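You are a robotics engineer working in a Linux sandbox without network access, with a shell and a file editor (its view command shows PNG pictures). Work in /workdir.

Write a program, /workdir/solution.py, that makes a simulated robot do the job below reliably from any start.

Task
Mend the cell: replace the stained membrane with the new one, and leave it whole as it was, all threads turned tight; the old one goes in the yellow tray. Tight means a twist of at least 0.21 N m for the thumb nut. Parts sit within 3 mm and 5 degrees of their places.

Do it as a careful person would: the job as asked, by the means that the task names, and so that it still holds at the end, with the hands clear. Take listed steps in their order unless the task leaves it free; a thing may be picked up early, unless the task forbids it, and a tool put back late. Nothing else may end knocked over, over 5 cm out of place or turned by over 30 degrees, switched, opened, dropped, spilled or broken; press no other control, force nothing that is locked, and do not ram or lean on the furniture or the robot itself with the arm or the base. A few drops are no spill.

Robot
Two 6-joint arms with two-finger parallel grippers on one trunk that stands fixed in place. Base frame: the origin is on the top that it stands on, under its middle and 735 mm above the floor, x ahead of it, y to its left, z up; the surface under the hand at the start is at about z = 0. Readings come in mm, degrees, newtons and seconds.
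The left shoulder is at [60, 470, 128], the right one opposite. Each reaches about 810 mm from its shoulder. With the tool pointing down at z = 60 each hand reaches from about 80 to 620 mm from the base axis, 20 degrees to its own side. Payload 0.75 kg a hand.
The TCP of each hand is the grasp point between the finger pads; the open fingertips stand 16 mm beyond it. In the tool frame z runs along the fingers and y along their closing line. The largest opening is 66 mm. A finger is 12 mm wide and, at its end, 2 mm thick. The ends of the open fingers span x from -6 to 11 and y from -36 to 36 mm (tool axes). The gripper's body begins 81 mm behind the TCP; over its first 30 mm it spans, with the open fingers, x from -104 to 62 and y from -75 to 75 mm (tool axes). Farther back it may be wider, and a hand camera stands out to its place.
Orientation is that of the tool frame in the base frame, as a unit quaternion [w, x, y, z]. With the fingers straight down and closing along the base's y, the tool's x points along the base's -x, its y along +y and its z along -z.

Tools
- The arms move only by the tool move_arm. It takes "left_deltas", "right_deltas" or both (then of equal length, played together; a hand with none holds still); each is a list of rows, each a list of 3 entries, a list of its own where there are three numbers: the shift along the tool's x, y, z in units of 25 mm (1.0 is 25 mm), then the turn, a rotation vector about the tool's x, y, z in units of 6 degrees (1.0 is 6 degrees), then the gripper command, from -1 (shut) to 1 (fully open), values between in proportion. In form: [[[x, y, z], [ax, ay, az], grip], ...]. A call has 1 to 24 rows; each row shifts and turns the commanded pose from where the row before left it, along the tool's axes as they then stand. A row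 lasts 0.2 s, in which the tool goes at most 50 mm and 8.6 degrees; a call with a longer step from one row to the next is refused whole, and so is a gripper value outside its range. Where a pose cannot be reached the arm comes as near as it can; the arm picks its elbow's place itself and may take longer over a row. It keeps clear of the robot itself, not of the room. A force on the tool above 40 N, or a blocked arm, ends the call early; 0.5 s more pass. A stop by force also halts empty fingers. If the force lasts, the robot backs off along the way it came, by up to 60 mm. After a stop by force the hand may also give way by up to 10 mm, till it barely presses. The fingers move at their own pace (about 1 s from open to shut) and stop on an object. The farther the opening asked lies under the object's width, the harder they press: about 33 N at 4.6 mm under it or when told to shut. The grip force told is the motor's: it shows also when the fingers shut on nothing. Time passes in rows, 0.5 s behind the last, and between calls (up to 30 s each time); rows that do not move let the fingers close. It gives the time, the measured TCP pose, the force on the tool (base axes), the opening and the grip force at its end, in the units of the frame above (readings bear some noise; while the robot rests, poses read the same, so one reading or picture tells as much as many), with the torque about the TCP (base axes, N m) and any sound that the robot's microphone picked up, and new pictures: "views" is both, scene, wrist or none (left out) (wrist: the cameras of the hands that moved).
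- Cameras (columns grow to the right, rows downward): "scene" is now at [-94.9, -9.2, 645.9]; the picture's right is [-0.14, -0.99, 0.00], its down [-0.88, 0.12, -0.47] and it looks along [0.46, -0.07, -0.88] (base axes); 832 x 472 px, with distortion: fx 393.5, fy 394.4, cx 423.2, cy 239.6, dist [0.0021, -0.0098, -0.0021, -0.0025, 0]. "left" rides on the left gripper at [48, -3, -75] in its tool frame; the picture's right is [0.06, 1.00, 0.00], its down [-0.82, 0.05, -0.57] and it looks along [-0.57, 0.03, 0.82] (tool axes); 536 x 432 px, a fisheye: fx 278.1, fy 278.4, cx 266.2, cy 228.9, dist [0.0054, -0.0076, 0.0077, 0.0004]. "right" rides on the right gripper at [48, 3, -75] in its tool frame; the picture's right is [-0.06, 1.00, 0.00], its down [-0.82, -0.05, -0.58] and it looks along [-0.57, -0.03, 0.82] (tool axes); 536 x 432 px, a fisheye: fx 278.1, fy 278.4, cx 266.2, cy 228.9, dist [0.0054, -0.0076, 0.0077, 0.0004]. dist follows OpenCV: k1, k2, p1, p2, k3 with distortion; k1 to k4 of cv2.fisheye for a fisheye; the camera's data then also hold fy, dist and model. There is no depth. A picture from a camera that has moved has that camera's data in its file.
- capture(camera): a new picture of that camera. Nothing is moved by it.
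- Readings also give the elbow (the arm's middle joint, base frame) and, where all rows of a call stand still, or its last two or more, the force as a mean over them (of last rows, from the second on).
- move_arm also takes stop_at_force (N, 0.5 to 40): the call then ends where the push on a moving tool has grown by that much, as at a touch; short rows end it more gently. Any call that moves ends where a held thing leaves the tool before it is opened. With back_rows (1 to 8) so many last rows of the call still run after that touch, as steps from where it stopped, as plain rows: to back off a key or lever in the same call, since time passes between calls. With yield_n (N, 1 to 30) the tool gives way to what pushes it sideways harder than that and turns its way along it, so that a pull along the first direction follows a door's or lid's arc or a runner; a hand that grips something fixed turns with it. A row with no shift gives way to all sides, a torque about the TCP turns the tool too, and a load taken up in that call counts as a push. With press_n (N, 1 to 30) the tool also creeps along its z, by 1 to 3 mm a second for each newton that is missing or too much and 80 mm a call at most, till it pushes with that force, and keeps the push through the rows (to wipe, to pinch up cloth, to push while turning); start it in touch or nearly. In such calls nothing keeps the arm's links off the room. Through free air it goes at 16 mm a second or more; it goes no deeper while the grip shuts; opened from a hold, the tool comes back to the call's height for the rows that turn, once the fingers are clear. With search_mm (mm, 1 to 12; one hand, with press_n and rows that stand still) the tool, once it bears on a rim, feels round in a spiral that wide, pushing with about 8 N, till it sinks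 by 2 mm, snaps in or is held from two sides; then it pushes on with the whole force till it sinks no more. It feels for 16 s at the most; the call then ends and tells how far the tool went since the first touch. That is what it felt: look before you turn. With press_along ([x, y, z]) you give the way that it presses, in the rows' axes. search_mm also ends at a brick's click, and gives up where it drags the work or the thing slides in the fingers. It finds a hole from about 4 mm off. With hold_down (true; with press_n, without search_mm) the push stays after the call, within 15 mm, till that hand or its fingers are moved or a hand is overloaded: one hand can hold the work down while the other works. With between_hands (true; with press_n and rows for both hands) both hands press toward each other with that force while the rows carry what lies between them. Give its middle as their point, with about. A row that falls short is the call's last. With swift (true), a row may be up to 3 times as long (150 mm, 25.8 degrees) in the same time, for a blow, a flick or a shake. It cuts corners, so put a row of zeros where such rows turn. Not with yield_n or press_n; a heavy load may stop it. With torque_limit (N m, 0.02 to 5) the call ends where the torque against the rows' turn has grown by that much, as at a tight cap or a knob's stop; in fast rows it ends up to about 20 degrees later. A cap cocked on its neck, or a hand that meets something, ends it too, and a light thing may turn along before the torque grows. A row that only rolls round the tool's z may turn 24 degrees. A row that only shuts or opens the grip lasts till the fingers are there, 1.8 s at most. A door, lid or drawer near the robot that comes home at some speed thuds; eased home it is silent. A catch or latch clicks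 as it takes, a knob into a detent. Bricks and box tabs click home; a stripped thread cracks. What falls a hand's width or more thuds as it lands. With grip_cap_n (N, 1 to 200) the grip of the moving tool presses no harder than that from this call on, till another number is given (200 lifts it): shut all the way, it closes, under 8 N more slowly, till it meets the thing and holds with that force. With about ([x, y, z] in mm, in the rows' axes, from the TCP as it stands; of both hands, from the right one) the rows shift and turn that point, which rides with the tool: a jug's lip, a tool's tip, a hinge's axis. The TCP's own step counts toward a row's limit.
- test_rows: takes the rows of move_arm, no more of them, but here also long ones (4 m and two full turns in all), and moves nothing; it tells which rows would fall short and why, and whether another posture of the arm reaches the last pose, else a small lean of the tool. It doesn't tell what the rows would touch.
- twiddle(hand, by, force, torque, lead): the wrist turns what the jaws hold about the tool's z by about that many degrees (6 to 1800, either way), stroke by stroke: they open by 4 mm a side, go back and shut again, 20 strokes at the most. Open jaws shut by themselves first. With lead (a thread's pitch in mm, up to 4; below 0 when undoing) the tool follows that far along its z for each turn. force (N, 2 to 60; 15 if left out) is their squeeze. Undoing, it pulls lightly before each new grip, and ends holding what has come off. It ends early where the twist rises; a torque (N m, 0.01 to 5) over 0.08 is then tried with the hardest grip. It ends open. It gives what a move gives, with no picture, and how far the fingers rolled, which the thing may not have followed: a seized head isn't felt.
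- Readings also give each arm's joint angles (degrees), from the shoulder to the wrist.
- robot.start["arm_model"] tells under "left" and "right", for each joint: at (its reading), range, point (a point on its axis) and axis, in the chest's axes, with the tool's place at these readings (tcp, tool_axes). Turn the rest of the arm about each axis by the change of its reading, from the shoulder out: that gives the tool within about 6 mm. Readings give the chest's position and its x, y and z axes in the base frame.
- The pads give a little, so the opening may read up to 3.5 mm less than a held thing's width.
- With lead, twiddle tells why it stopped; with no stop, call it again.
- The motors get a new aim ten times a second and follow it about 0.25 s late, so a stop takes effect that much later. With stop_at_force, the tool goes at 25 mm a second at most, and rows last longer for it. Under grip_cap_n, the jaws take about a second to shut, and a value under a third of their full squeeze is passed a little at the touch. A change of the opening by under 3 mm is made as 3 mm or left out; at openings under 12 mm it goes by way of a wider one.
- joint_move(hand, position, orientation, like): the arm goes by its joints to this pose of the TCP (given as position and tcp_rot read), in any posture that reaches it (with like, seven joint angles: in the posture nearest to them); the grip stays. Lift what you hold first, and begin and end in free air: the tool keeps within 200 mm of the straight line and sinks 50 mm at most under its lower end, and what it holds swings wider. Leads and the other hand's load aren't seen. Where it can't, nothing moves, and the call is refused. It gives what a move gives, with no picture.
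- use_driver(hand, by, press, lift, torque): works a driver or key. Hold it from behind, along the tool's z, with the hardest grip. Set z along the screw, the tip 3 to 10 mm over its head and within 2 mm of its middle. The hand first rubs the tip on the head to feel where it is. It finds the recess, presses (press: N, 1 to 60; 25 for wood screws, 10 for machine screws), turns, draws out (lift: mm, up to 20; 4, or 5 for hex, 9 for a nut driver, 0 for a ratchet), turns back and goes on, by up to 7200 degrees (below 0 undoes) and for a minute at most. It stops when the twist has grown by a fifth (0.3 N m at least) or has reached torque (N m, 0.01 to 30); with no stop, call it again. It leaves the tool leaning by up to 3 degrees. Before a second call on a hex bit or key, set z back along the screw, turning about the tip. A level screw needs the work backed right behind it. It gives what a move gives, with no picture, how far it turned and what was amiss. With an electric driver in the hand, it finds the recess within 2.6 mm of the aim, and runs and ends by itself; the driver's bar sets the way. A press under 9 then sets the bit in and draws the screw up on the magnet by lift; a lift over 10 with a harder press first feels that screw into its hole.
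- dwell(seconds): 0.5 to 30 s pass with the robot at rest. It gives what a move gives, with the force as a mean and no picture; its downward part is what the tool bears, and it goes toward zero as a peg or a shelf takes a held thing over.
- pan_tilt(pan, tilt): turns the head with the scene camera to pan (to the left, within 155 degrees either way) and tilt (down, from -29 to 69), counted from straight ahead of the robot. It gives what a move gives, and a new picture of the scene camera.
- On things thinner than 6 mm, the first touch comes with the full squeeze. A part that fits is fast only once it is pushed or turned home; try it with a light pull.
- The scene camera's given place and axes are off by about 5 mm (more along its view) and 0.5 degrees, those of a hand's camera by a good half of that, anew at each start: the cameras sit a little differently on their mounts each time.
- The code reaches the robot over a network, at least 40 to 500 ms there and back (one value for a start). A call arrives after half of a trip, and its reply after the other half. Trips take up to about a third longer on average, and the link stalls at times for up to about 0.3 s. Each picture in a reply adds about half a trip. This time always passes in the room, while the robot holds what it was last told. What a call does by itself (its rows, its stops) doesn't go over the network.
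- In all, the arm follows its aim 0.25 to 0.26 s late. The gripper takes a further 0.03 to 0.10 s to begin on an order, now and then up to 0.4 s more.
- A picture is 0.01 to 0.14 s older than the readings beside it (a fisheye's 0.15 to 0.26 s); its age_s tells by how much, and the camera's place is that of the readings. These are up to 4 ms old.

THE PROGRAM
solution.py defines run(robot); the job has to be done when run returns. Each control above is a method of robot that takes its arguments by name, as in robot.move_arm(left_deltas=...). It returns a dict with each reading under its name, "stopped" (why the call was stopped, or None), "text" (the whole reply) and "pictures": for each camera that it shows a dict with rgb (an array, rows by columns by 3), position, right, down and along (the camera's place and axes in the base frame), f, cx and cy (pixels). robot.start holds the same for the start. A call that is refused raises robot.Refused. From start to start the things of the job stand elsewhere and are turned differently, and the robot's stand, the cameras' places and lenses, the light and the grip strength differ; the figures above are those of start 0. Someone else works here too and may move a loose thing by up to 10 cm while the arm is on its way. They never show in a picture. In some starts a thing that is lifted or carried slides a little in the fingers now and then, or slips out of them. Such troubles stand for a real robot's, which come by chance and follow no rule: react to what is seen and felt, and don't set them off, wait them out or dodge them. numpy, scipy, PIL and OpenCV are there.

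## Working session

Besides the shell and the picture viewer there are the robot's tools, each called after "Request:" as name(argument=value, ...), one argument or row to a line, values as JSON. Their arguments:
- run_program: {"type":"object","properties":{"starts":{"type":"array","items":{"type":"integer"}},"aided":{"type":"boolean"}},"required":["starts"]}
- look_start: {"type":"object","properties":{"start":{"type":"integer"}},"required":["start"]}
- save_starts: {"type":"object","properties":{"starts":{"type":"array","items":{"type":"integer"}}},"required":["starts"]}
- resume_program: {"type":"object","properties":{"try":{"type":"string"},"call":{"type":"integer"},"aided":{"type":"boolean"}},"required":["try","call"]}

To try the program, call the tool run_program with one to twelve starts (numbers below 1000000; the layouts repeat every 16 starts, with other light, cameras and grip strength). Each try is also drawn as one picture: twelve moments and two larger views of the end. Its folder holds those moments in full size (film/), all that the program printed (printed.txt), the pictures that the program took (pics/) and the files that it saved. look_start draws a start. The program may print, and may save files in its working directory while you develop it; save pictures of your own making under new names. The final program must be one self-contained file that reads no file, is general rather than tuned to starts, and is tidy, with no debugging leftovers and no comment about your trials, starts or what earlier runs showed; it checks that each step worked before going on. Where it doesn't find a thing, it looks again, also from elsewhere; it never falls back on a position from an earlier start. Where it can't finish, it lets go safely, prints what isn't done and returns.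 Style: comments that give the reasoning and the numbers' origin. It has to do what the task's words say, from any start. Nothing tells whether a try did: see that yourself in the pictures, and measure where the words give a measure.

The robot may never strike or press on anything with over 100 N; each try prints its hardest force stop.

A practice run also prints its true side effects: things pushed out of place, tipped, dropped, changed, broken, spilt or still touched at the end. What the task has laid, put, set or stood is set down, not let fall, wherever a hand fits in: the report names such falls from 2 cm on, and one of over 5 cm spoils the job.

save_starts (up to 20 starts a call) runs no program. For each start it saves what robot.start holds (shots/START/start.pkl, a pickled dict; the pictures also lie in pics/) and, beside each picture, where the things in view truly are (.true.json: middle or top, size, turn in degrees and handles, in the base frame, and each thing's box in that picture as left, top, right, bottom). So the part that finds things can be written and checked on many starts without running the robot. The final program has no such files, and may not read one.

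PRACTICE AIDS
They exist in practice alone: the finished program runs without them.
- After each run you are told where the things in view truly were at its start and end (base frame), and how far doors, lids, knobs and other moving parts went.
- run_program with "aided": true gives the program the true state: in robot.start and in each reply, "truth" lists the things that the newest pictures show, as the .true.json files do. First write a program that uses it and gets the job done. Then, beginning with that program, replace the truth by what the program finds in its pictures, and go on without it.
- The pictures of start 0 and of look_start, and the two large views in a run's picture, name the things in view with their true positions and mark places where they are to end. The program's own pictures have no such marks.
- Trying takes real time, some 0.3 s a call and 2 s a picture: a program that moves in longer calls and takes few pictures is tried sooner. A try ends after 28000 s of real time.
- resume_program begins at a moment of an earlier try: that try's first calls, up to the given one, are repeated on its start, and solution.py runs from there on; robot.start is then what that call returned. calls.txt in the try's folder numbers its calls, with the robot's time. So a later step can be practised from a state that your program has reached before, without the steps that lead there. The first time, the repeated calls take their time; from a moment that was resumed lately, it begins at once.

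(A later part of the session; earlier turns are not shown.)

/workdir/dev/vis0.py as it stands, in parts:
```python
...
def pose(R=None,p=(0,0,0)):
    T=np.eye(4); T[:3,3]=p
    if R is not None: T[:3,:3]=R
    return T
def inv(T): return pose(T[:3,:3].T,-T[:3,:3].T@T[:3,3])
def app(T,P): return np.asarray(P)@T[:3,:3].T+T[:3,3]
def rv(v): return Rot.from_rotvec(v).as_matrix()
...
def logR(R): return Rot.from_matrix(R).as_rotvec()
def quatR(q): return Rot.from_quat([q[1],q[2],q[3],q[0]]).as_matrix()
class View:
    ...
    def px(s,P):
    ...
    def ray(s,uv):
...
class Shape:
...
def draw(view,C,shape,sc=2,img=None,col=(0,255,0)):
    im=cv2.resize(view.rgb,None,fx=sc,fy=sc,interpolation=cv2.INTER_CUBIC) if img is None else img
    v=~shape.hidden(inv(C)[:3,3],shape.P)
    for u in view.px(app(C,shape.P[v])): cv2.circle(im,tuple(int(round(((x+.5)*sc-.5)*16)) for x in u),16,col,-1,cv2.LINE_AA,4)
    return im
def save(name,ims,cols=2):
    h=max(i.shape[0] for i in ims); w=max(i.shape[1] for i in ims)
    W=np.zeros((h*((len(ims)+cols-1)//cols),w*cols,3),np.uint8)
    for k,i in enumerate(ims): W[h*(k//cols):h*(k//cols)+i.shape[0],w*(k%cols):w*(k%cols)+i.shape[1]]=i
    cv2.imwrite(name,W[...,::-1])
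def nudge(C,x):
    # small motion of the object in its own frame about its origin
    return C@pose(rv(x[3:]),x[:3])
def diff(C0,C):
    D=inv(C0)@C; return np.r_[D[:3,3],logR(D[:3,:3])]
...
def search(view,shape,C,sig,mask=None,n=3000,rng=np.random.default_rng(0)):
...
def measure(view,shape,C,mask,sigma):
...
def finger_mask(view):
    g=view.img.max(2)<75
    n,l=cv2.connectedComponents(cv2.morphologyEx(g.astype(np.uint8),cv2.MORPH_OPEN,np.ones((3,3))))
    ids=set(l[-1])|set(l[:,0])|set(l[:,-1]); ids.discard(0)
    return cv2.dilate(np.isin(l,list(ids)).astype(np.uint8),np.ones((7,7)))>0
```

View /workdir/pics/m.png

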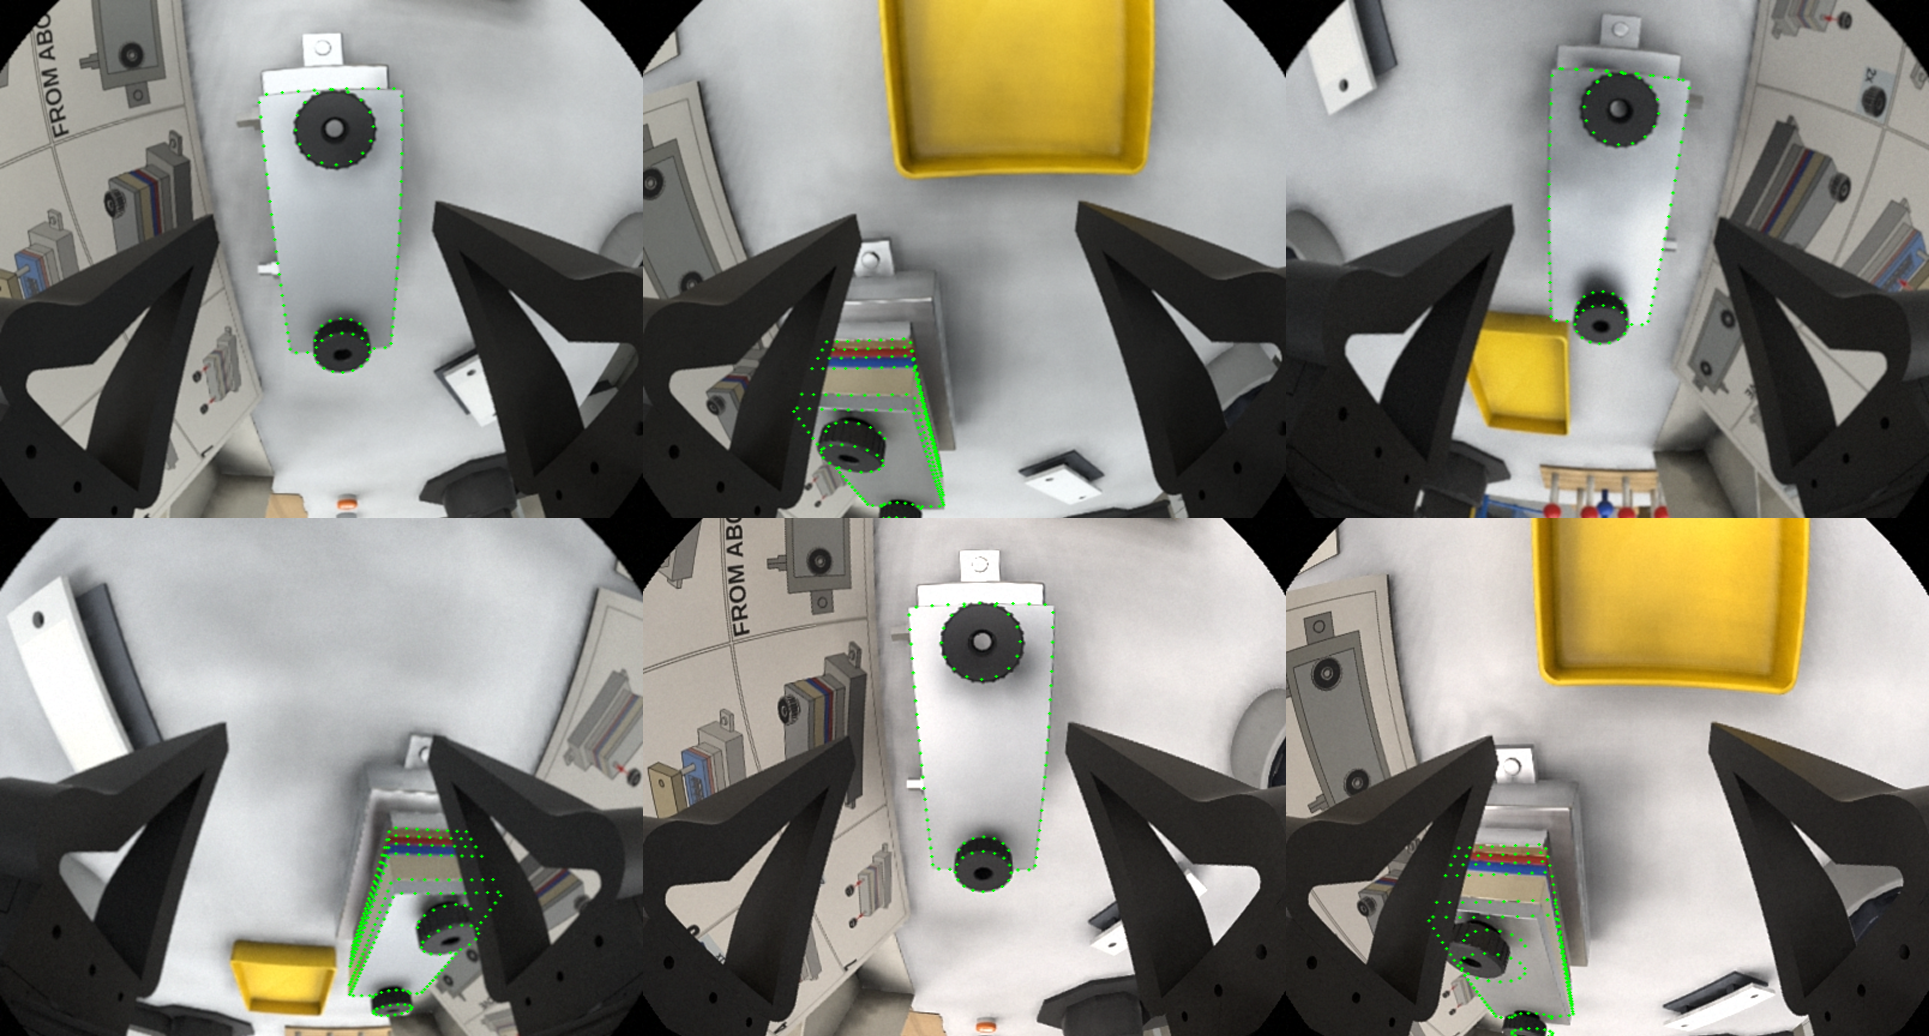

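```bash
cd /workdir; cat > dev/ba.py <<'EOF'
import sys; sys.path.insert(0,'dev')
from vis0 import *
import pickle,time
import scipy.sparse as sp, scipy.sparse.linalg as spl
def bundle(views,T0,sigs,masks):
    sift=cv2.SIFT_create(contrastThreshold=0.02)
    F=[]
    for v,m in zip(views,masks):
        g=cv2.cvtColor(v.rgb,cv2.COLOR_RGB2GRAY)
        k,de=sift.detectAndCompute(g,(~m).astype(np.uint8)*255)
        F.append((np.array([p.pt for p in k])-0.25,de))
    par={}
    def find(a):
        while par.setdefault(a,a)!=a: a=par[a]
        return a
    bf=cv2.BFMatcher()
    n=len(views)
    for i in range(n):
        for j in range(i+1,n):
            ms=[a for a,b in bf.knnMatch(F[i][1],F[j][1],k=2) if a.distance<.65*b.distance]
            if len(ms)<12: continue
            a=np.array([m.queryIdx for m in ms]);b=np.array([m.trainIdx for m in ms])
            ra,rb=views[i].ray(F[i][0][a]),views[j].ray(F[j][0][b])
            ok=(ra[:,2]>.3)&(rb[:,2]>.3); a,b,ra,rb=a[ok],b[ok],ra[ok],rb[ok]
            if len(a)<12: continue
            E,inl=cv2.findEssentialMat(ra[:,:2]/ra[:,2:],rb[:,:2]/rb[:,2:],np.eye(3),cv2.RANSAC,.999,.003)
            if inl is None: continue
            for x,y in zip(a[inl[:,0]>0],b[inl[:,0]>0]): par[find((i,x))]=find((j,y))
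    tr={}
    for a in list(par): tr.setdefault(find(a),[]).append(a)
    X=[];obs=[]
    for t in tr.values():
        c=[a[0] for a in t]
        if len(set(c))<len(c) or len(c)<4: continue
        A=np.zeros((3,3));b=np.zeros(3)
        for i,k in t:
            d=T0[i][:3,:3]@views[i].ray(F[i][0][k]); M=np.eye(3)-np.outer(d,d); A+=M;b+=M@T0[i][:3,3]
        if np.linalg.eigvalsh(A)[0]<.004: continue
        x=np.linalg.solve(A,b)
        e=[np.linalg.norm(views[i].px(app(inv(T0[i]),x))-F[i][0][k]) for i,k in t]
        if np.median(e)>4 or np.linalg.norm(x-T0[c[0]][:3,3])<50: continue
        for i,k in t: obs.append((i,len(X),*F[i][0][k]))
        X.append(x)
    obs=np.array(obs);ci=obs[:,0].astype(int);pi=obs[:,1].astype(int);X=np.array(X);T=np.array(T0);v=views[0]
    for it in range(25):
        Pc=np.einsum('nji,nj->ni',T[ci,:3,:3],X[pi]-T[ci,:3,3])
        u=v.px(Pc); r=obs[:,2:]-u
        Jp=np.stack([(v.px(Pc+e*1e-4)-u)/1e-4 for e in np.eye(3)],2)
        Jc=np.concatenate([-Jp,np.stack([np.einsum('nij,nj->ni',Jp,np.cross(Pc,e)) for e in np.eye(3)],2)],2)
        JX=np.einsum('nij,nkj->nik',Jp,T[ci,:3,:3])
        s=max(.4,3*.7**it); w=np.sqrt(1/(1+(r**2).sum(1)/s**2))/.3
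        N=len(r); rows=np.arange(2*N).reshape(N,2,1)
        A=sp.coo_matrix((np.r_[(Jc*w[:,None,None]).ravel(),(JX*w[:,None,None]).ravel()],(np.r_[np.broadcast_to(rows,(N,2,6)).ravel(),np.broadcast_to(rows,(N,2,3)).ravel()],np.r_[np.broadcast_to((6*ci[:,None]+np.arange(6))[:,None],(N,2,6)).ravel(),np.broadcast_to((6*n+3*pi[:,None]+np.arange(3))[:,None],(N,2,3)).ravel()])),shape=(2*N,6*n+3*len(X))).tocsr()
        pr=np.array([diff(T0[i],T[i]) for i in range(n)]); pw=1/np.array(sigs)**2/(1+((pr/np.array(sigs))**2).sum(1,keepdims=True)/6)
        H=A.T@A+sp.diags(np.r_[pw.ravel(),np.full(3*len(X),1e-4)])
        g=A.T@(r*w[:,None]).ravel()-np.r_[(pr*pw).ravel(),np.zeros(3*len(X))]
        x=spl.spsolve(H.tocsc(),g)
        T=np.array([nudge(T[i],x[6*i:6*i+6]) for i in range(n)]); X+=x[6*n:].reshape(-1,3)
    e=np.linalg.norm(r,axis=1)
    print('pts',len(X),'obs',N,'med',np.median(e))
    return T,np.bincount(ci,e<1,n)
if __name__=='__main__':
  for s in (0,15,5):
    d=pickle.load(open(f'dev/cal{s}.pkl','rb')); log=d['log'][:35]
    views=[View(e['pic']) for e in log]
    T,cnt=bundle(views,[e['true'] for e in log],[np.r_[1,1,1,np.radians([.5,.5,.5])]]*35,[finger_mask(v) for v in views])
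    for i,e in enumerate(log):
        e['ba']=T[i]; e['cnt']=cnt[i]
        E=T[i]@inv(views[i].T); p=np.array(e['r'][d['side']+'_position'])
        if s==0 or e['tag']=='back': print(s,i,e['tag'],int(cnt[i]),'tcp err',app(E,p)-p,'rot',np.degrees(logR(E[:3,:3])),'trk',p-e['cp'])
    pickle.dump(d,open(f'dev/cal{s}.pkl','wb'))
EOF
python3 dev/ba.py
```

```text
pts 423 obs 4610 med 0.17731332472332323
0 0 far 66 tcp err [ 3.49 -1.69  2.44] rot [-3.15  0.53  0.03] trk [ 1.9  0.9 -1.5]
0 1 off 166 tcp err [ 4.46 -1.51 -0.76] rot [-3.26  0.41  0.01] trk [ 0.4 -2.5 -2. ]
0 2 back 179 tcp err [ 4.59 -1.73 -0.84] rot [-3.26  0.34  0.09] trk [ 2.7  0.1 -7.4]
0 3 off 95 tcp err [ 3.67 -1.81 -1.9 ] rot [-3.26 -0.2   0.16] trk [ 2.   1.6 -5.7]
0 4 back 161 tcp err [ 4.57 -1.56 -0.89] rot [-3.26  0.24  0.07] trk [-2.3 -0.6  0.1]
0 5 off 115 tcp err [ 4.81 -1.26 -1.33] rot [-3.29  0.35  0.02] trk [ 1.  -1.8 -0.4]
0 6 back 180 tcp err [ 4.69 -1.88 -1.17] rot [-3.26  0.28  0.11] trk [ 1.2  2.9 -5.7]
0 7 off 136 tcp err [ 4.12 -1.47 -0.32] rot [-3.28  0.21  0.07] trk [ 1.3  1.6 -3.6]
0 8 back 172 tcp err [ 4.59 -1.3  -0.44] rot [-3.25  0.3   0.08] trk [ 1.3 -2.9  0.6]
0 9 off 160 tcp err [ 4.35 -1.04 -0.3 ] rot [-3.29  0.3   0.02] trk [ 0.5 -3.3 -6.4]
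0 10 back 180 tcp err [ 4.59 -1.33 -0.76] rot [-3.3   0.33  0.1 ] trk [ 2.3 -1.1  3.1]
0 11 off 147 tcp err [ 4.81 -1.72 -1.02] rot [-3.26  0.34  0.15] trk [ 2.9 -0.2  5.2]
0 12 back 174 tcp err [ 4.41 -1.61 -0.36] rot [-3.28  0.37  0.08] trk [ 0.7 -3.1 -4.9]
0 13 tilt 140 tcp err [ 4.59 -1.88  0.85] rot [-3.29  0.06 -0.26] trk [ 1.4 -3.1  1.2]
0 14 back 161 tcp err [ 4.58 -1.77 -0.92] rot [-3.26  0.24  0.07] trk [ 0.   1.2 -5.4]
0 15 tilt 100 tcp err [ 3.44 -0.87 -2.87] rot [-3.15  0.26  0.51] trk [-0.3  1.  -5.8]
0 16 back 171 tcp err [ 4.43 -1.45 -0.81] rot [-3.29  0.26  0.07] trk [ 1.5 -2.9  0.3]
0 17 tilt 174 tcp err [ 5.73 -1.31 -0.41] rot [-3.22  0.03 -0.27] trk [ 2.9  0.6 -4.8]
0 18 back 197 tcp err [ 4.42 -1.41 -0.68] rot [-3.26  0.25  0.1 ] trk [-0.9 -1.5 -0.3]
0 19 tilt 100 tcp err [ 3.69 -1.58 -0.55] rot [-3.29  0.45  0.42] trk [-0.7 -0.7  0. ]
0 20 back 174 tcp err [ 4.54 -1.61 -1.04] rot [-3.27  0.26  0.12] trk [ 1.9  0.2 -5.8]
0 21 tilt 164 tcp err [ 4.75 -2.05 -0.9 ] rot [-3.22  0.2   0.1 ] trk [ 2.1  0.1 -5.6]
0 22 back 170 tcp err [ 4.84 -1.85 -0.79] rot [-3.24  0.31  0.11] trk [ 2.   0.8 -5.8]
0 23 tilt 94 tcp err [ 4.47 -1.3  -0.82] rot [-3.31  0.42  0.09] trk [ 1.5 -0.1 -5.6]
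0 24 back 186 tcp err [ 4.27 -1.71 -1.1 ] rot [-3.27  0.3   0.1 ] trk [ 0.6  0.2 -5.2]
0 25 roll 87 tcp err [ 4.79 -1.71 -0.87] rot [-3.39  0.17 -0.12] trk [ 0.8 -2.1 -0.7]
0 26 roll 47 tcp err [ 4.73 -3.09 -0.51] rot [-3.38  0.15 -0.01] trk [ 1.2 -1.5 -0.5]
0 27 roll 68 tcp err [ 2.65 -4.05 -2.07] rot [-3.57 -0.44  0.08] trk [ 1.5 -0.8 -0.7]
0 28 roll 22 tcp err [ 2.1  -3.74 -1.31] rot [-3.5   0.06  0.21] trk [ 1.4 -0.9 -0.8]
0 29 roll 42 tcp err [ 3.88 -0.58 -1.07] rot [-3.41  0.42  0.03] trk [ 1.2 -0.2 -0.3]
0 30 roll 13 tcp err [ 0.56 -0.04 -1.33] rot [-3.9  -0.35 -0.21] trk [ 1.1  0.3 -0.4]
0 31 wide 27 tcp err [ 5.11 -2.17 -0.46] rot [-3.45  0.28  0.28] trk [ 3.1  0.5 -3.5]
0 32 wide 11 tcp err [ 7.85 -3.23 -0.68] rot [-2.92  0.86  0.9 ] trk [ 3.   0.1 -3.2]
0 33 wide 68 tcp err [ 4.43 -1.63  0.76] rot [-3.23  0.04  0.08] trk [ 0.7 -3.6 -0.6]
0 34 wide 22 tcp err [ 5.46 -3.19 -0.26] rot [-2.89  0.78  0.48] trk [-0.4  1.1 -1. ]
pts 343 obs 3679 med 0.24612917256367853
15 2 back 127 tcp err [-7.96 -1.69  5.56] rot [-0.69 -1.27  1.04] trk [ 3.4  0.1 -5.1]
15 4 back 134 tcp err [-7.88 -1.66  5.53] rot [-0.68 -1.26  1.02] trk [-1.3  2.1 -0.2]
15 6 back 146 tcp err [-8.16 -2.01  5.62] rot [-0.68 -1.25  1.04] trk [0.4 2.4 0.1]
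15 8 back 127 tcp err [-7.87 -1.39  5.39] rot [-0.71 -1.29  1.02] trk [ 0.1 -2.9 -6.5]
15 10 back 131 tcp err [-7.97 -1.79  5.5 ] rot [-0.67 -1.28  1.04] trk [ 0.6 -1.5  2.3]
15 12 back 119 tcp err [-7.81 -1.66  5.45] rot [-0.71 -1.3   1.05] trk [-0.2  0.3 -7.6]
15 14 back 150 tcp err [-7.9  -1.59  5.53] rot [-0.67 -1.22  1.03] trk [-0.2  2.3 -0.1]
15 16 back 123 tcp err [-8.12 -1.67  5.48] rot [-0.72 -1.32  1.01] trk [ 0.4 -1.6 -5.2]
15 18 back 129 tcp err [-8.27 -1.6   5.16] rot [-0.71 -1.32  1.01] trk [-2.7  1.5 -0.1]
15 20 back 138 tcp err [-7.74 -1.62  5.51] rot [-0.72 -1.27  1.02] trk [ 1.6 -0.2 -5.9]
15 22 back 124 tcp err [-7.9  -1.68  5.57] rot [-0.69 -1.27  1.05] trk [ 0.2  1.2 -5.4]
15 24 back 142 tcp err [-8.02 -1.73  5.59] rot [-0.71 -1.3   1.05] trk [ 0.9  0.3 -4.7]
pts 427 obs 4274 med 0.18546426854942208
5 2 back 154 tcp err [ 1.3   0.34 -1.03] rot [-3.57 -3.59  1.43] trk [ 3.8 -0.7 -7.6]
5 4 back 141 tcp err [ 1.    0.54 -0.92] rot [-3.5  -3.65  1.38] trk [-2.5  0.1 -0.3]
5 6 back 135 tcp err [ 1.3   0.52 -1.25] rot [-3.49 -3.63  1.46] trk [-1.9  1.6 -8.4]
5 8 back 166 tcp err [ 0.87  0.97 -0.89] rot [-3.55 -3.65  1.38] trk [ 3.1 -3.2  0.2]
5 10 back 149 tcp err [ 1.16  0.59 -0.71] rot [-3.54 -3.59  1.38] trk [ 3.3 -1.3  2.4]
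5 12 back 162 tcp err [ 1.12  0.3  -0.95] rot [-3.56 -3.6   1.43] trk [ 2.2 -3.  -5.4]
5 14 back 146 tcp err [ 1.1   0.51 -0.96] rot [-3.5  -3.63  1.44] trk [-0.5  2.6 -8.9]
5 16 back 166 tcp err [ 1.19  0.71 -0.88] rot [-3.53 -3.63  1.43] trk [ 2.3 -3.3 -0.5]
5 18 back 147 tcp err [ 1.24  0.61 -0.85] rot [-3.5  -3.64  1.38] trk [-2.  -1.   0.6]
5 20 back 146 tcp err [ 1.17  0.22 -1.03] rot [-3.52 -3.61  1.44] trk [ 3.9  0.1 -8.1]
5 22 back 151 tcp err [ 1.22  0.31 -1.01] rot [-3.53 -3.59  1.43] trk [ 3.  -0.2 -8.5]
5 24 back 154 tcp err [ 1.35  0.4  -0.88] rot [-3.5  -3.65  1.45] trk [ 3.  -1.2 -7.6]
```

```bash
cd /workdir; cat > dev/kin0.py <<'EOF'
from vis0 import *
JI=[0,1,3,4,5,6]
class Kin:
    def __init__(s,m,chest):
        s.q0=np.radians(np.array(m['at'])[JI]); s.ax=np.array(m['axis'])[JI]; s.ax/=np.linalg.norm(s.ax,axis=1)[:,None]
        s.pt=np.array(m['point'])[JI]+chest
        u,_,vt=np.linalg.svd(np.array(m['tool_axes']).T); s.T0=pose(u@vt,np.array(m['tcp'])+chest)
    def fk(s,q):
        M=np.eye(4); A=[];P=[]
        for a,p,d in zip(s.ax,s.pt,q-s.q0):
            A.append(M[:3,:3]@a);P.append(app(M,p)); R=rv(a*d); M=M@pose(R,p-R@p)
        T=M@s.T0; A=np.array(A);P=np.array(P)
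        return T,np.vstack([np.cross(A,T[:3,3]-P).T,A.T]),P
    def ik(s,T,q):
        for _ in range(20):
            F,J,_=s.fk(q); e=np.r_[T[:3,3]-F[:3,3],logR(T[:3,:3]@F[:3,:3].T)]
            q=q+np.linalg.solve(J,e)
            if abs(e).max()<1e-6: break
        return q
EOF
cat > dev/t4.py <<'EOF'
import sys; sys.path.insert(0,'dev')
from kin0 import *
import pickle
for s in (0,15,5):
    d=pickle.load(open(f'dev/cal{s}.pkl','rb')); side=d['side']; K=Kin(d['model'][side],np.array(d['chest']))
    A=[];b=[];Wt=[];M=[]
    for i,e in enumerate(d['log'][:35]):
        r=e['r']; q=np.radians(np.array(r[side+'_joint angles'])[JI]); T=pose(quatR(r[side+'_tcp_rot']),r[side+'_position'])
        F,J,P=K.fk(q); v=View(e['pic']); mount=inv(T)@v.T
        q=K.ik(T,q); qc=K.ik(pose(e['cR'],e['cp']),q)
        if s==0: print(i,e['tag'],'fk',F[:3,3]-T[:3,3],np.degrees(logR(F[:3,:3]@T[:3,:3].T)),'mount',mount[:3,3],'dq',np.degrees(q-qc),r[side+'_ft_force'])
        M.append(mount)
        E=e['ba']@inv(v.T); y=np.r_[app(E,T[:3,3])-T[:3,3],logR(E[:3,:3])]
        R=T[:3,:3]; cam=np.block([[R,np.zeros((3,3))],[np.zeros((3,3)),R]])
        rad=lambda p:np.hypot(*(p-P[0])[:2])
        g2=rad(P[4])/500; g3=(rad(P[4])-rad(P[2]))/300
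        A.append(np.c_[J,cam,J[:,1]*g2,J[:,2]*g3,J[:,:3]*(q-qc)[:3]]); b.append(y); Wt.append(np.r_[[1/.3]*3,[1/np.radians(.08)]*3]*min(1,e['cnt']/100)**2)
    A=np.array(A);b=np.array(b);Wt=np.array(Wt)
    for name,pr in(('off',np.r_[[.04]*6,[3]*3,[.005]*3,1e-9,1e-9,[1e-9]*3]),('sag',np.r_[[.04]*6,[3]*3,[.005]*3,.03,.03,[1e-9]*3]),('flex',np.r_[[.04]*6,[3]*3,[.005]*3,.03,.03,[.3]*3])):
        Aw=(A*Wt[...,None]).reshape(-1,A.shape[2]);bw=(b*Wt).ravel()
        x=np.linalg.solve(Aw.T@Aw+np.diag(1/pr**2),Aw.T@bw); res=b-A@x; ok=Wt[:,0]>2
        print(s,name,np.degrees(x[:6]),x[6:9],np.degrees(x[9:14]),x[14:],'rms',res[ok,:3].std(0),np.degrees(res[ok,3:].std(0)))
EOF
python3 dev/t4.py
```

```text
0 far fk [-0.11  0.4   0.04] [ 0.07 -0.05  0.1 ] mount [ 48.06   3.07 -74.72] dq [-0.11  0.59 -0.41 -0.07  0.17  0.54] [6.2, 7.5, 3.7]
1 off fk [0.1  0.19 0.23] [ 0.06  0.07 -0.08] mount [ 47.94   2.97 -75.16] dq [-0.14 -0.06  0.48 -0.17 -0.05  0.03] [-5.8, -10.1, -3.0]
2 back fk [-0.32  0.17 -0.14] [-0.07  0.08 -0.07] mount [ 47.85   3.25 -74.82] dq [-0.14  1.07 -0.23 -0.31 -0.07 -0.26] [9.5, 10.3, 0.7]
3 off fk [ 0.01 -0.14 -0.45] [-0.04 -0.11 -0.01] mount [ 48.15   3.08 -74.82] dq [-0.    1.19 -0.68 -0.27  0.28 -0.29] [6.8, 10.5, 2.2]
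4 back fk [ 0.49 -0.35  0.48] [-0.02 -0.06 -0.08] mount [ 47.92   3.26 -74.94] dq [ 0.34 -0.23  0.33 -0.31  0.08  0.3 ] [-7.1, -8.8, -4.2]
5 off fk [-0.03  0.16 -0.6 ] [-0.02  0.06  0.1 ] mount [ 47.93   3.05 -74.88] dq [-0.04 -0.05  0.16 -0.42  0.11 -0.09] [-6.6, -11.0, -3.8]
6 back fk [ 0.1  -0.5  -0.35] [-0.04  0.07  0.  ] mount [ 47.97   3.31 -74.86] dq [ 0.25  1.35 -1.   -0.42  0.44  0.3 ] [6.4, 11.6, 1.7]
7 off fk [ 0.04 -0.03  0.03] [ 0.05 -0.08  0.08] mount [ 48.37   3.38 -74.41] dq [ 0.13  1.03 -0.82 -0.34  0.55  0.35] [6.5, 10.2, 1.8]
8 back fk [ 0.23 -0.23 -0.02] [-0.02 -0.06 -0.16] mount [ 48.11   3.52 -74.54] dq [-0.2  -0.24  0.25 -0.32  0.17 -0.32] [-5.6, -10.1, -2.4]
9 off fk [-0.03 -0.02 -0.05] [-0.04  0.05 -0.01] mount [ 48.27   2.98 -74.68] dq [-0.11  0.2   0.93 -0.4  -0.22 -0.17] [-2.7, -4.4, -5.0]
10 back fk [-0.31  0.14  0.08] [-0.09 -0.01 -0.06] mount [ 47.98   3.5  -74.87] dq [-0.18 -0.3  -0.14 -0.32  0.03 -0.3 ] [2.7, 2.6, 3.0]
11 off fk [-0.39  0.05 -0.28] [-0.08  0.05  0.04] mount [ 47.97   3.43 -74.72] dq [-0.16 -0.34 -0.48 -0.37  0.19 -0.17] [0.9, 0.0, 4.2]
12 back fk [ 0.01  0.17 -0.34] [-0.04 -0.08 -0.05] mount [ 47.86   3.05 -74.55] dq [-0.16  0.31  0.47 -0.29  0.1  -0.28] [-1.3, -4.4, -4.3]
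13 tilt fk [-0.25  0.03 -0.59] [-0.11  0.15 -0.03] mount [ 47.5    3.23 -74.67] dq [-0.23 -0.42  0.49 -0.28 -0.03 -0.31] [-6.3, -10.8, -3.2]
14 back fk [0.   0.24 0.  ] [-0.04  0.01  0.11] mount [ 47.79   2.95 -74.81] dq [ 0.37  0.87 -0.31 -0.66  0.17  0.62] [6.9, 11.6, 1.4]
15 tilt fk [-0.09  0.4  -0.21] [-0.01  0.07  0.1 ] mount [ 47.99   2.99 -74.85] dq [ 0.33  0.8  -0.16 -0.56  0.05  0.78] [7.6, 10.1, 1.5]
16 back fk [-0.04 -0.34 -0.75] [-0.18  0.1   0.07] mount [ 47.82   3.24 -74.78] dq [-0.2  -0.37  0.51 -0.36 -0.18  0.01] [-5.7, -9.7, -3.0]
17 tilt fk [ 0.03 -0.1   0.29] [ 0.08 -0.08  0.04] mount [ 48.35   3.48 -74.41] dq [-0.27  1.02 -0.63 -0.    0.29 -0.18] [5.7, 9.8, 1.5]
18 back fk [0.35 0.19 0.08] [ 0.03  0.02 -0.07] mount [ 47.91   3.02 -74.74] dq [ 0.13 -0.22  0.39 -0.31  0.01  0.01] [-6.8, -10.1, -3.2]
19 tilt fk [-0.19  0.09  0.03] [ 0.01 -0.03  0.04] mount [ 48.1    3.21 -74.61] dq [ 0.19 -0.18  0.25 -0.4  -0.05  0.44] [-7.8, -10.8, -2.5]
20 back fk [-0.02 -0.07 -0.13] [-0.01  0.03 -0.02] mount [ 48.16   3.42 -74.78] dq [-0.1   0.93 -0.33 -0.2   0.14 -0.07] [3.0, 4.2, -1.5]
21 tilt fk [-0.34  0.01 -0.04] [ 0.04 -0.04  0.07] mount [ 48.15   3.36 -74.64] dq [-0.05  0.92 -0.34 -0.37  0.14 -0.24] [7.5, 10.1, 1.8]
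22 back fk [-0.12 -0.46 -0.37] [-0.11  0.07 -0.01] mount [ 47.87   3.59 -74.74] dq [ 0.01  0.83 -0.16 -0.38 -0.23  0.55] [6.8, 10.8, 1.3]
23 tilt fk [ 0.25 -0.38  0.25] [-0.01  0.05 -0.03] mount [ 47.98   3.18 -74.93] dq [ 0.06  0.75 -0.08 -0.51 -0.04  0.68] [2.2, 3.6, -1.8]
24 back fk [ 0.59 -0.29 -0.16] [-0.06 -0.03 -0.07] mount [ 47.94   2.95 -74.85] dq [ 0.05  0.69 -0.07 -0.22  0.01 -0.09] [6.4, 9.1, 1.4]
25 roll fk [-0.03  0.31 -0.54] [-0.06  0.07  0.1 ] mount [ 47.95   2.72 -74.87] dq [-0.03 -0.16  0.38 -0.44 -0.05 -0.18] [-3.4, -5.2, -0.2]
26 roll fk [-0.14 -0.04 -0.22] [-0.04  0.06 -0.05] mount [ 48.14   2.45 -74.71] dq [-0.02 -0.05  0.18 -0.47 -0.02 -0.22] [-3.4, -7.1, -1.6]
27 roll fk [-0.07 -0.26 -0.02] [0.04 0.01 0.01] mount [ 47.69   2.26 -74.99] dq [-0.01  0.06  0.03 -0.47 -0.06  0.05] [0.3, 1.0, 0.9]
28 roll fk [-0.04 -0.25  0.08] [-0.02  0.06  0.02] mount [ 47.18   2.36 -74.99] dq [-0.   -0.    0.16 -0.47 -0.16 -0.13] [0.1, -1.3, 0.1]
29 roll fk [ 0.2  -0.34  0.32] [-0.05  0.01  0.02] mount [ 47.47   3.41 -74.75] dq [ 0.01  0.06 -0.04 -0.34 -0.07  0.57] [-2.1, -3.2, -0.1]
30 roll fk [ 0.2  -0.48  0.42] [ 0.04 -0.03 -0.09] mount [ 47.12   3.47 -74.81] dq [ 0.01  0.17 -0.2  -0.26  0.    0.37] [-0.3, -0.2, 1.0]
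31 wide fk [ 0.17 -0.16 -0.52] [ 0.02  0.03 -0.06] mount [ 48.25   3.4  -74.56] dq [-0.2   0.89 -0.55 -0.32  0.23 -0.11] [4.4, 7.6, 0.5]
32 wide fk [ 0.11  0.06 -0.02] [ 0.03 -0.01  0.05] mount [ 47.84   3.05 -74.58] dq [-0.16  0.71 -0.2  -0.48 -0.31  0.23] [5.9, 7.7, -0.8]
33 wide fk [-0.01  0.02 -0.4 ] [ 0.01  0.11 -0.07] mount [ 47.92   3.2  -74.5 ] dq [ 0.03 -0.48  0.75 -0.69 -0.15 -0.08] [-3.4, -9.7, -3.4]
34 wide fk [-0.68 -0.19 -0.07] [-0.06  0.06 -0.02] mount [ 48.12   3.31 -74.98] dq [ 0.36  0.09  0.09 -0.37 -0.29  0.57] [4.6, 5.5, 1.0]
0 off [ 0.16  2.02 -2.63 -1.67  3.49  0.26] [-1.27 -0.93 -1.58] [-0.1  -0.04  0.01 -0.   -0.  ] [ 0.  0. -0.] rms [0.41 0.45 0.48] [0.04 0.11 0.07]
0 sag [ 0.16  2.51  0.32 -1.66  3.56  0.26] [-1.23 -0.94 -1.4 ] [-0.08 -0.06  0.   -0.51 -3.05] [ 0.  0. -0.] rms [0.39 0.43 0.36] [0.05 0.12 0.08]
0 flex [ 0.16  2.42 -0.89 -1.67  3.56  0.27] [-1.2  -0.95 -1.41] [-0.08 -0.06  0.   -0.4  -1.84] [ 0.03  0.   -0.05] rms [0.38 0.39 0.33] [0.06 0.12 0.08]
15 off [ 0.62 -0.58  0.67 -0.21 -1.2   1.65] [ 1.6  -5.32 -4.51] [-0.46  0.09 -0.03  0.   -0.  ] [-0. -0. -0.] rms [0.29 0.27 0.3 ] [0.09 0.12 0.03]
15 sag [ 0.63 -1.81  2.12 -0.22 -1.23  1.66] [ 1.37 -5.15 -3.97] [-0.41  0.15 -0.03  1.25 -1.39] [-0.  0. -0.] rms [0.3  0.26 0.28] [0.09 0.11 0.03]
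15 flex [ 0.63 -1.92  1.5  -0.23 -1.18  1.67] [ 1.36 -5.15 -3.66] [-0.39  0.15 -0.03  1.36 -0.8 ] [-0.03 -0.   -0.02] rms [0.3  0.26 0.27] [0.09 0.11 0.03]
5 off [ 1.48  1.5  -1.83 -4.39  1.87  0.43] [-0.57  2.03 -1.91] [ 0.3   0.29  0.01 -0.   -0.  ] [-0.  0. -0.] rms [0.31 0.32 0.32] [0.07 0.09 0.08]
5 sag [ 1.48  1.85  0.23 -4.38  1.92  0.43] [-0.55  2.02 -1.82] [ 0.31  0.28  0.01 -0.35 -2.12] [-0.  0. -0.] rms [0.3  0.31 0.27] [0.06 0.1  0.08]
5 flex [ 1.48  1.71 -0.36 -4.38  1.94  0.43] [-0.56  2.   -1.72] [ 0.31  0.27  0.01 -0.21 -1.54] [-0.01  0.01 -0.03] rms [0.31 0.3  0.26] [0.06 0.1  0.08]
```

```bash
cd /workdir; cat > dev/t5.py <<'EOF'
import sys; sys.path.insert(0,'dev')
from kin0 import *
import pickle
d=pickle.load(open(f'dev/cal0.pkl','rb'))
ims=[]
for e in d['log'][35:]:
    print(e['r']['right_opening'],e['r']['right_finger_force'])
for k in (35,38,39,41):
    im=d['log'][k]['pic']['rgb'][150:300,130:410].astype(float); im=(255*(im/255)**.5).astype(np.uint8)
    ims.append(cv2.resize(im,None,fx=3.3,fy=3.3,interpolation=cv2.INTER_CUBIC))
save('pics/m.png',ims,2)
p=d['log'][0]['pic']
for s in range(3):
  st=pickle.load(open(f'shots/{s}/start.pkl','rb'))
  for side in('left','right'):
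    T=pose(quatR(st[side+'_tcp_rot']),st[side+'_position']); M=inv(T)@View(st['pictures'][side]).T
    print(side,M[:3,3],np.degrees(logR(M[:3,:3])),st[side+'_opening'],st['pictures'][side]['cx'],st['pictures'][side]['dist']*100)
EOF
python3 dev/t5.py
```

```text
66.0 0.0
56.0 0.1
48.0 0.1
33.0 0.1
26.0 0.1
16.0 0.0
0.0 26.3
left [ 48.34  -2.87 -75.69] [-28.04 -26.39  83.74] 66.0 266.2 [ 0.54 -0.76  0.77  0.04]
right [ 47.98   2.38 -74.67] [-26.87 -28.55  90.38] 66.0 266.2 [ 0.54 -0.76  0.77  0.04]
left [ 48.45  -3.78 -75.6 ] [-28.11 -26.37  83.65] 66.0 266.2 [ 0.54 -0.76  0.77  0.04]
right [ 47.38   2.13 -74.5 ] [-26.99 -28.43  90.17] 66.0 266.2 [ 0.54 -0.76  0.77  0.04]
left [ 48.33  -3.07 -75.29] [-28.08 -26.39  83.6 ] 66.0 266.2 [ 0.54 -0.76  0.77  0.04]
right [ 48.14   2.54 -74.66] [-26.93 -28.65  90.2 ] 66.0 266.2 [ 0.54 -0.76  0.77  0.04]
```

View /workdir/pics/m.png

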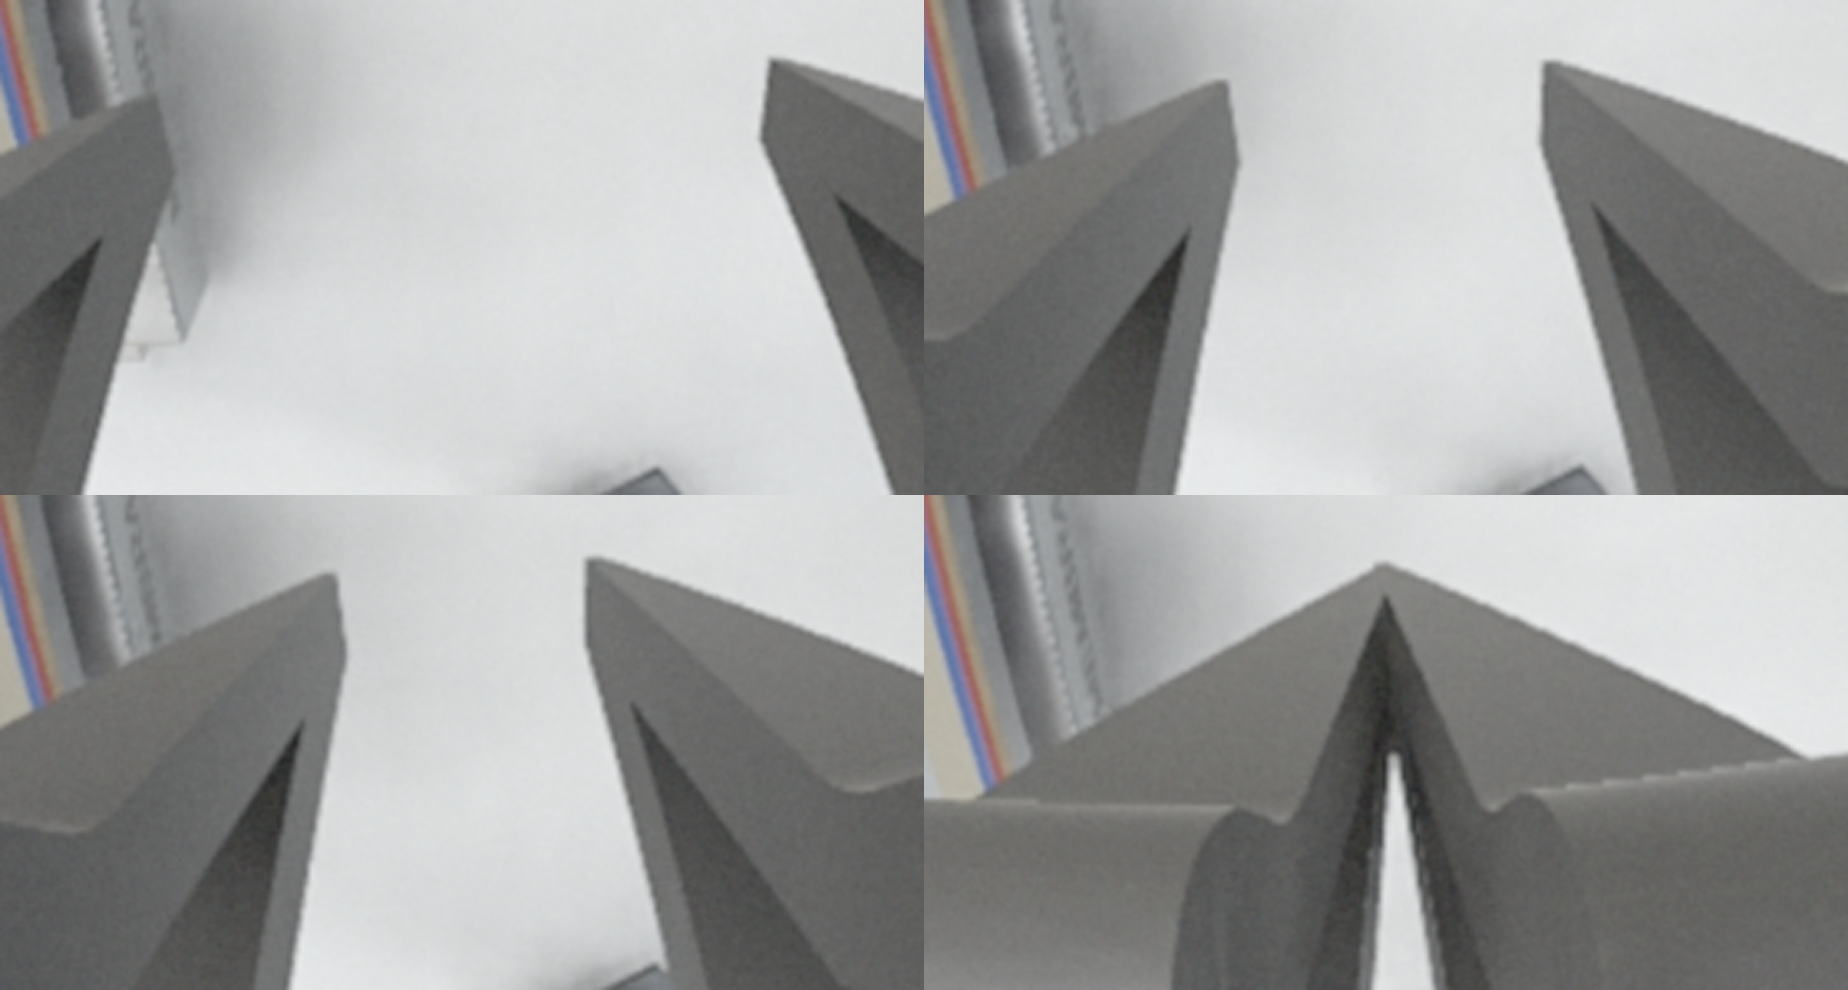

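```bash
cd /workdir; cat > dev/t6.py <<'EOF'
import sys; sys.path.insert(0,'dev')
from kin0 import *
import pickle
from scipy.optimize import least_squares
# data sets: one mount each
sets=[]
for s in (0,15,5):
    d=pickle.load(open(f'dev/cal{s}.pkl','rb')); side=d['side']
    Ms=[inv(pose(quatR(e['r'][side+'_tcp_rot']),e['r'][side+'_position']))@View(e['pic']).T for e in d['log']]
    print(side,np.mean([m[:3,3] for m in Ms],0),np.degrees(np.mean([logR(m[:3,:3]) for m in Ms],0)))
    sets.append((side,[(View(e['pic']),33*(g+1)) for e,g in zip(d['log'][35:],(1,.7,.45,0,-.2))]))
MM={'left':[],'right':[]}
for s in range(16):
    st=pickle.load(open(f'shots/{s}/start.pkl','rb'))
    for side in('left','right'):
        v=View(st['pictures'][side]); sets.append((side,[(v,66.)]))
        MM[side].append(inv(pose(quatR(st[side+'_tcp_rot']),st[side+'_position']))@v.T)
M0={}
for side in MM:
    M0[side]=pose(rv(np.mean([logR(m[:3,:3]) for m in MM[side]],0)),np.mean([m[:3,3] for m in MM[side]],0)); print(side,M0[side][:3,3],np.degrees(logR(M0[side][:3,:3])))
def sil(v):
    g=v.img.mean(2); m=(g<62).astype(np.uint8); m=cv2.morphologyEx(m,cv2.MORPH_OPEN,np.ones((3,3)))
    return m
def corners(v,op):
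    # rough corners by chamfer: returns 4 px points
    m=sil(v); n,l=cv2.connectedComponents(m); out=[]
    for sgn in(-1,1):
        guess=v.px(app(inv(M0['right']),[0,sgn*op/2,16]))
        x0,y0=int(guess[0])+sgn*30,int(guess[1])+35
        sub=l[y0-15:y0+15,x0-15:x0+15]; k=np.bincount(sub[sub>0]).argmax()
        ys,xs=np.nonzero((l==k)); ok=(abs(xs-guess[0])<50)&(abs(ys-guess[1])<50)&(sgn*(xs-268)>-10); ys,xs=ys[ok],xs[ok]
        a=np.argmax(-ys-sgn*xs*.5); b=np.argmax(-sgn*xs-ys*(.02+.1*(sgn>0)-.0))
        out.append([xs[a],ys[a]])
    return np.array(out,float)
def shape(g,op):
    S=Shape()
    for sgn in(-1,1):
        f=lambda p:np.array([p[0],sgn*(op/2+p[1]),p[2]])
        A,B,Cc,D,A2=g[0:3],g[3:6],g[6:9],g[9:12],g[12:15]
        for p,q,n,t0,t1 in((A,B,6,.15,.85),(A2,Cc,8,.15,1),(B,D,8,.1,1)):
            t=np.linspace(t0,t1,n)[:,None]; P=f(p)+t*(f(q)-f(p)); S.P=np.vstack([S.P,P]); S.D=np.vstack([S.D,np.tile((f(q)-f(p))/np.linalg.norm(q-p),(n,1))])
    return S
v=sets[0][1][0][0]; T=M0['right']@pose(None,(0,0,0)); T[:3,3]+=[-1.2,-.95,-1.4]
def pl(uv,axis,val):
    d=T[:3,:3]@v.ray(np.array(uv,float)); return T[:3,3]+d*(val-T[axis,3])/d[axis]
for uv in([363,168],[361,192]): print(pl(uv,1,33))
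for uv in([177,179],[182,203]): print(pl(uv,1,-33))
print(pl([395,283],1,33.5),pl([155,298],1,-33.5),pl([409,182],2,2),pl([130,199],2,2))
pickle.dump((sets,M0),open('dev/fsets.pkl','wb'))
EOF
python3 dev/t6.py
```

```text
right [ 47.92   3.16 -74.76] [-26.91 -28.56  90.3 ]
left [ 47.76  -2.21 -75.43] [-28.06 -26.48  83.59]
right [ 47.14   3.33 -74.61] [-26.85 -28.51  90.2 ]
left [ 47.32  -2.9  -75.49] [-28.06 -26.44  83.61]
right [ 47.5    2.94 -74.67] [-26.89 -28.54  90.21]
[ 9.74 33.    9.38]
[ 0.78 33.    8.65]
[  7.37 -33.    13.85]
[ -2.46 -33.    13.23]
[ -6.95  33.5  -28.44] [-10.61 -33.5  -26.83] [ 7.85 47.82  2.  ] [  6.94 -47.59   2.  ]
```

```bash
cd /workdir; cat > dev/t7.py <<'EOF'
import sys; sys.path.insert(0,'dev')
from kin0 import *
import pickle
from scipy.optimize import least_squares
sets,M0=pickle.load(open('dev/fsets.pkl','rb'))
def shape(g,op):
    S=Shape()
    for sgn in(-1,1):
        f=lambda p:np.array([p[0],sgn*(op/2+p[1]),p[2]])
        A,B,Cc,D,A2=g[0:3],g[3:6],g[6:9],g[9:12],g[12:15]
        for p,q,n,t0,t1 in((A,B,6,.2,.8),(A2,Cc,8,.2,1),(B,D,8,.08,1)):
            t=np.linspace(t0,t1,n)[:,None]; P=f(p)+t*(f(q)-f(p)); S.P=np.vstack([S.P,P]); S.D=np.vstack([S.D,np.tile((f(q)-f(p))/np.linalg.norm(q-p),(n,1))])
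    return S
g0=np.array([7.3,1,14.3, -2.3,1,13.6, 6.5,16,4, -9.5,1.5,-25, 7.3,1.5,14.3]); g=g0.copy()
sig=np.r_[3,3,3,np.radians([.3,.3,.3])]
C=[]
for side,vs in sets:
    v,op=vs[0]; S=shape(g,op)
    c,sc=search(v,S,inv(M0[side]),sig,n=2000); c,q,sd=fit(v,S,c,sig,None,inv(M0[side])); C.append(c)
n=len(sets)
for it,sigma in enumerate((3,2,2,1.5,1,1,.7,.7,.7)):
    H=np.zeros((15+6*n,)*2);b=np.zeros(15+6*n);res=[]
    for k,(side,vs) in enumerate(sets):
        for v,op in vs:
            S=shape(g,op); idx,P,uv,nn,off,w=measure(v,S,C[k],None,sigma)
            J=np.zeros((len(P),15+6*n))
            for j in range(15): J[:,j]=((v.px(app(C[k],shape(g+np.eye(15)[j]*1e-4,op).P[idx]))-uv)*nn).sum(1)/1e-4
            for j in range(6): J[:,15+6*k+j]=((v.px(app(nudge(C[k],np.eye(6)[j]*1e-4),P))-uv)*nn).sum(1)/1e-4
            W=w/(sigma*.5)**2; H+=J.T@(J*W[:,None]); b+=J.T@(W*off); res+=list(off[w>.3])
        # prior on the camera's own place
        f=lambda c:diff(M0[side],inv(c)); r=f(C[k]); Jp=np.stack([(f(nudge(C[k],e*1e-5))-r)/1e-5 for e in np.eye(6)],1)
        sl=slice(15+6*k,21+6*k); H[sl,sl]+=Jp.T@(Jp/sig[:,None]**2); b[sl]-=Jp.T@(r/sig**2)
    H[:15,:15]+=np.eye(15)/9; b[:15]-=(g-g0)/9
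    x=np.linalg.solve(H,b); g+=x[:15]; C=[nudge(C[k],x[15+6*k:21+6*k]) for k in range(n)]
    print(np.std(res),len(res),g)
E=np.array([np.r_[inv(c)[:3,3]-M0[s[0]][:3,3],np.degrees(logR(inv(c)[:3,:3]@M0[s[0]][:3,:3].T))] for c,s in zip(C,sets)])
print(E[:3]); print(E[3:].mean(0),E[3:].std(0),abs(E).max(0))
ims=[draw(sets[k][1][j][0],C[k],shape(g,sets[k][1][j][1]),3)[400:1000,300:1300] for k,j in((0,0),(1,3),(5,0),(12,0))]
save('pics/m.png',ims,2)
EOF
python3 dev/t7.py
```

```text
1.0459908879700104 2064 [  7.21  -0.19  15.35  -1.05  -0.31  15.17  11.47  11.85  -2.3  -13.66   2.84 -24.17   8.07   2.72  15.94]
0.46698486992889365 2045 [  7.28  -0.2   15.38  -1.14  -0.24  15.3   11.6    7.75   0.78 -14.8    3.5  -23.04   8.46   2.52  15.01]
0.356682007512099 2047 [  7.27  -0.18  15.4   -1.13  -0.24  15.28  11.25   7.72   1.97 -14.73   3.49 -22.82   8.66   2.19  14.85]
0.2778095819699505 2046 [  7.24  -0.18  15.42  -1.12  -0.24  15.29  11.44   7.76   1.4  -14.77   3.51 -22.72   8.71   2.07  14.82]
0.22500923191724387 2037 [  7.2   -0.17  15.43  -1.11  -0.25  15.27  11.53   7.5    1.35 -14.79   3.53 -22.59   8.72   2.07  14.8 ]
0.21501803413762874 2039 [  7.2   -0.18  15.39  -1.11  -0.24  15.28  11.5    7.44   1.52 -14.8    3.54 -22.57   8.79   1.91  14.75]
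0.1805679195261961 2032 [  7.14  -0.18  15.41  -1.1   -0.25  15.26  11.57   7.41   1.33 -14.8    3.55 -22.46   8.78   1.93  14.74]
0.1759942884128161 2030 [  7.14  -0.17  15.41  -1.1   -0.24  15.27  11.55   7.37   1.42 -14.78   3.54 -22.44   8.77   1.95  14.74]
0.17656885154077787 2032 [  7.14  -0.18  15.4   -1.11  -0.24  15.27  11.54   7.37   1.43 -14.79   3.54 -22.44   8.76   1.96  14.75]
[[-1.48 -1.41  2.34  0.05  0.03  0.27]
 [ 2.02 -3.09 -3.    0.    0.11  0.09]
 [-0.26  1.61  1.32  0.19  0.11  0.22]]
[-0.08 -0.57 -0.12 -0.04 -0.01  0.02] [2.37 1.91 2.44 0.23 0.15 0.18] [5.81 3.66 6.96 0.53 0.35 0.35]
```

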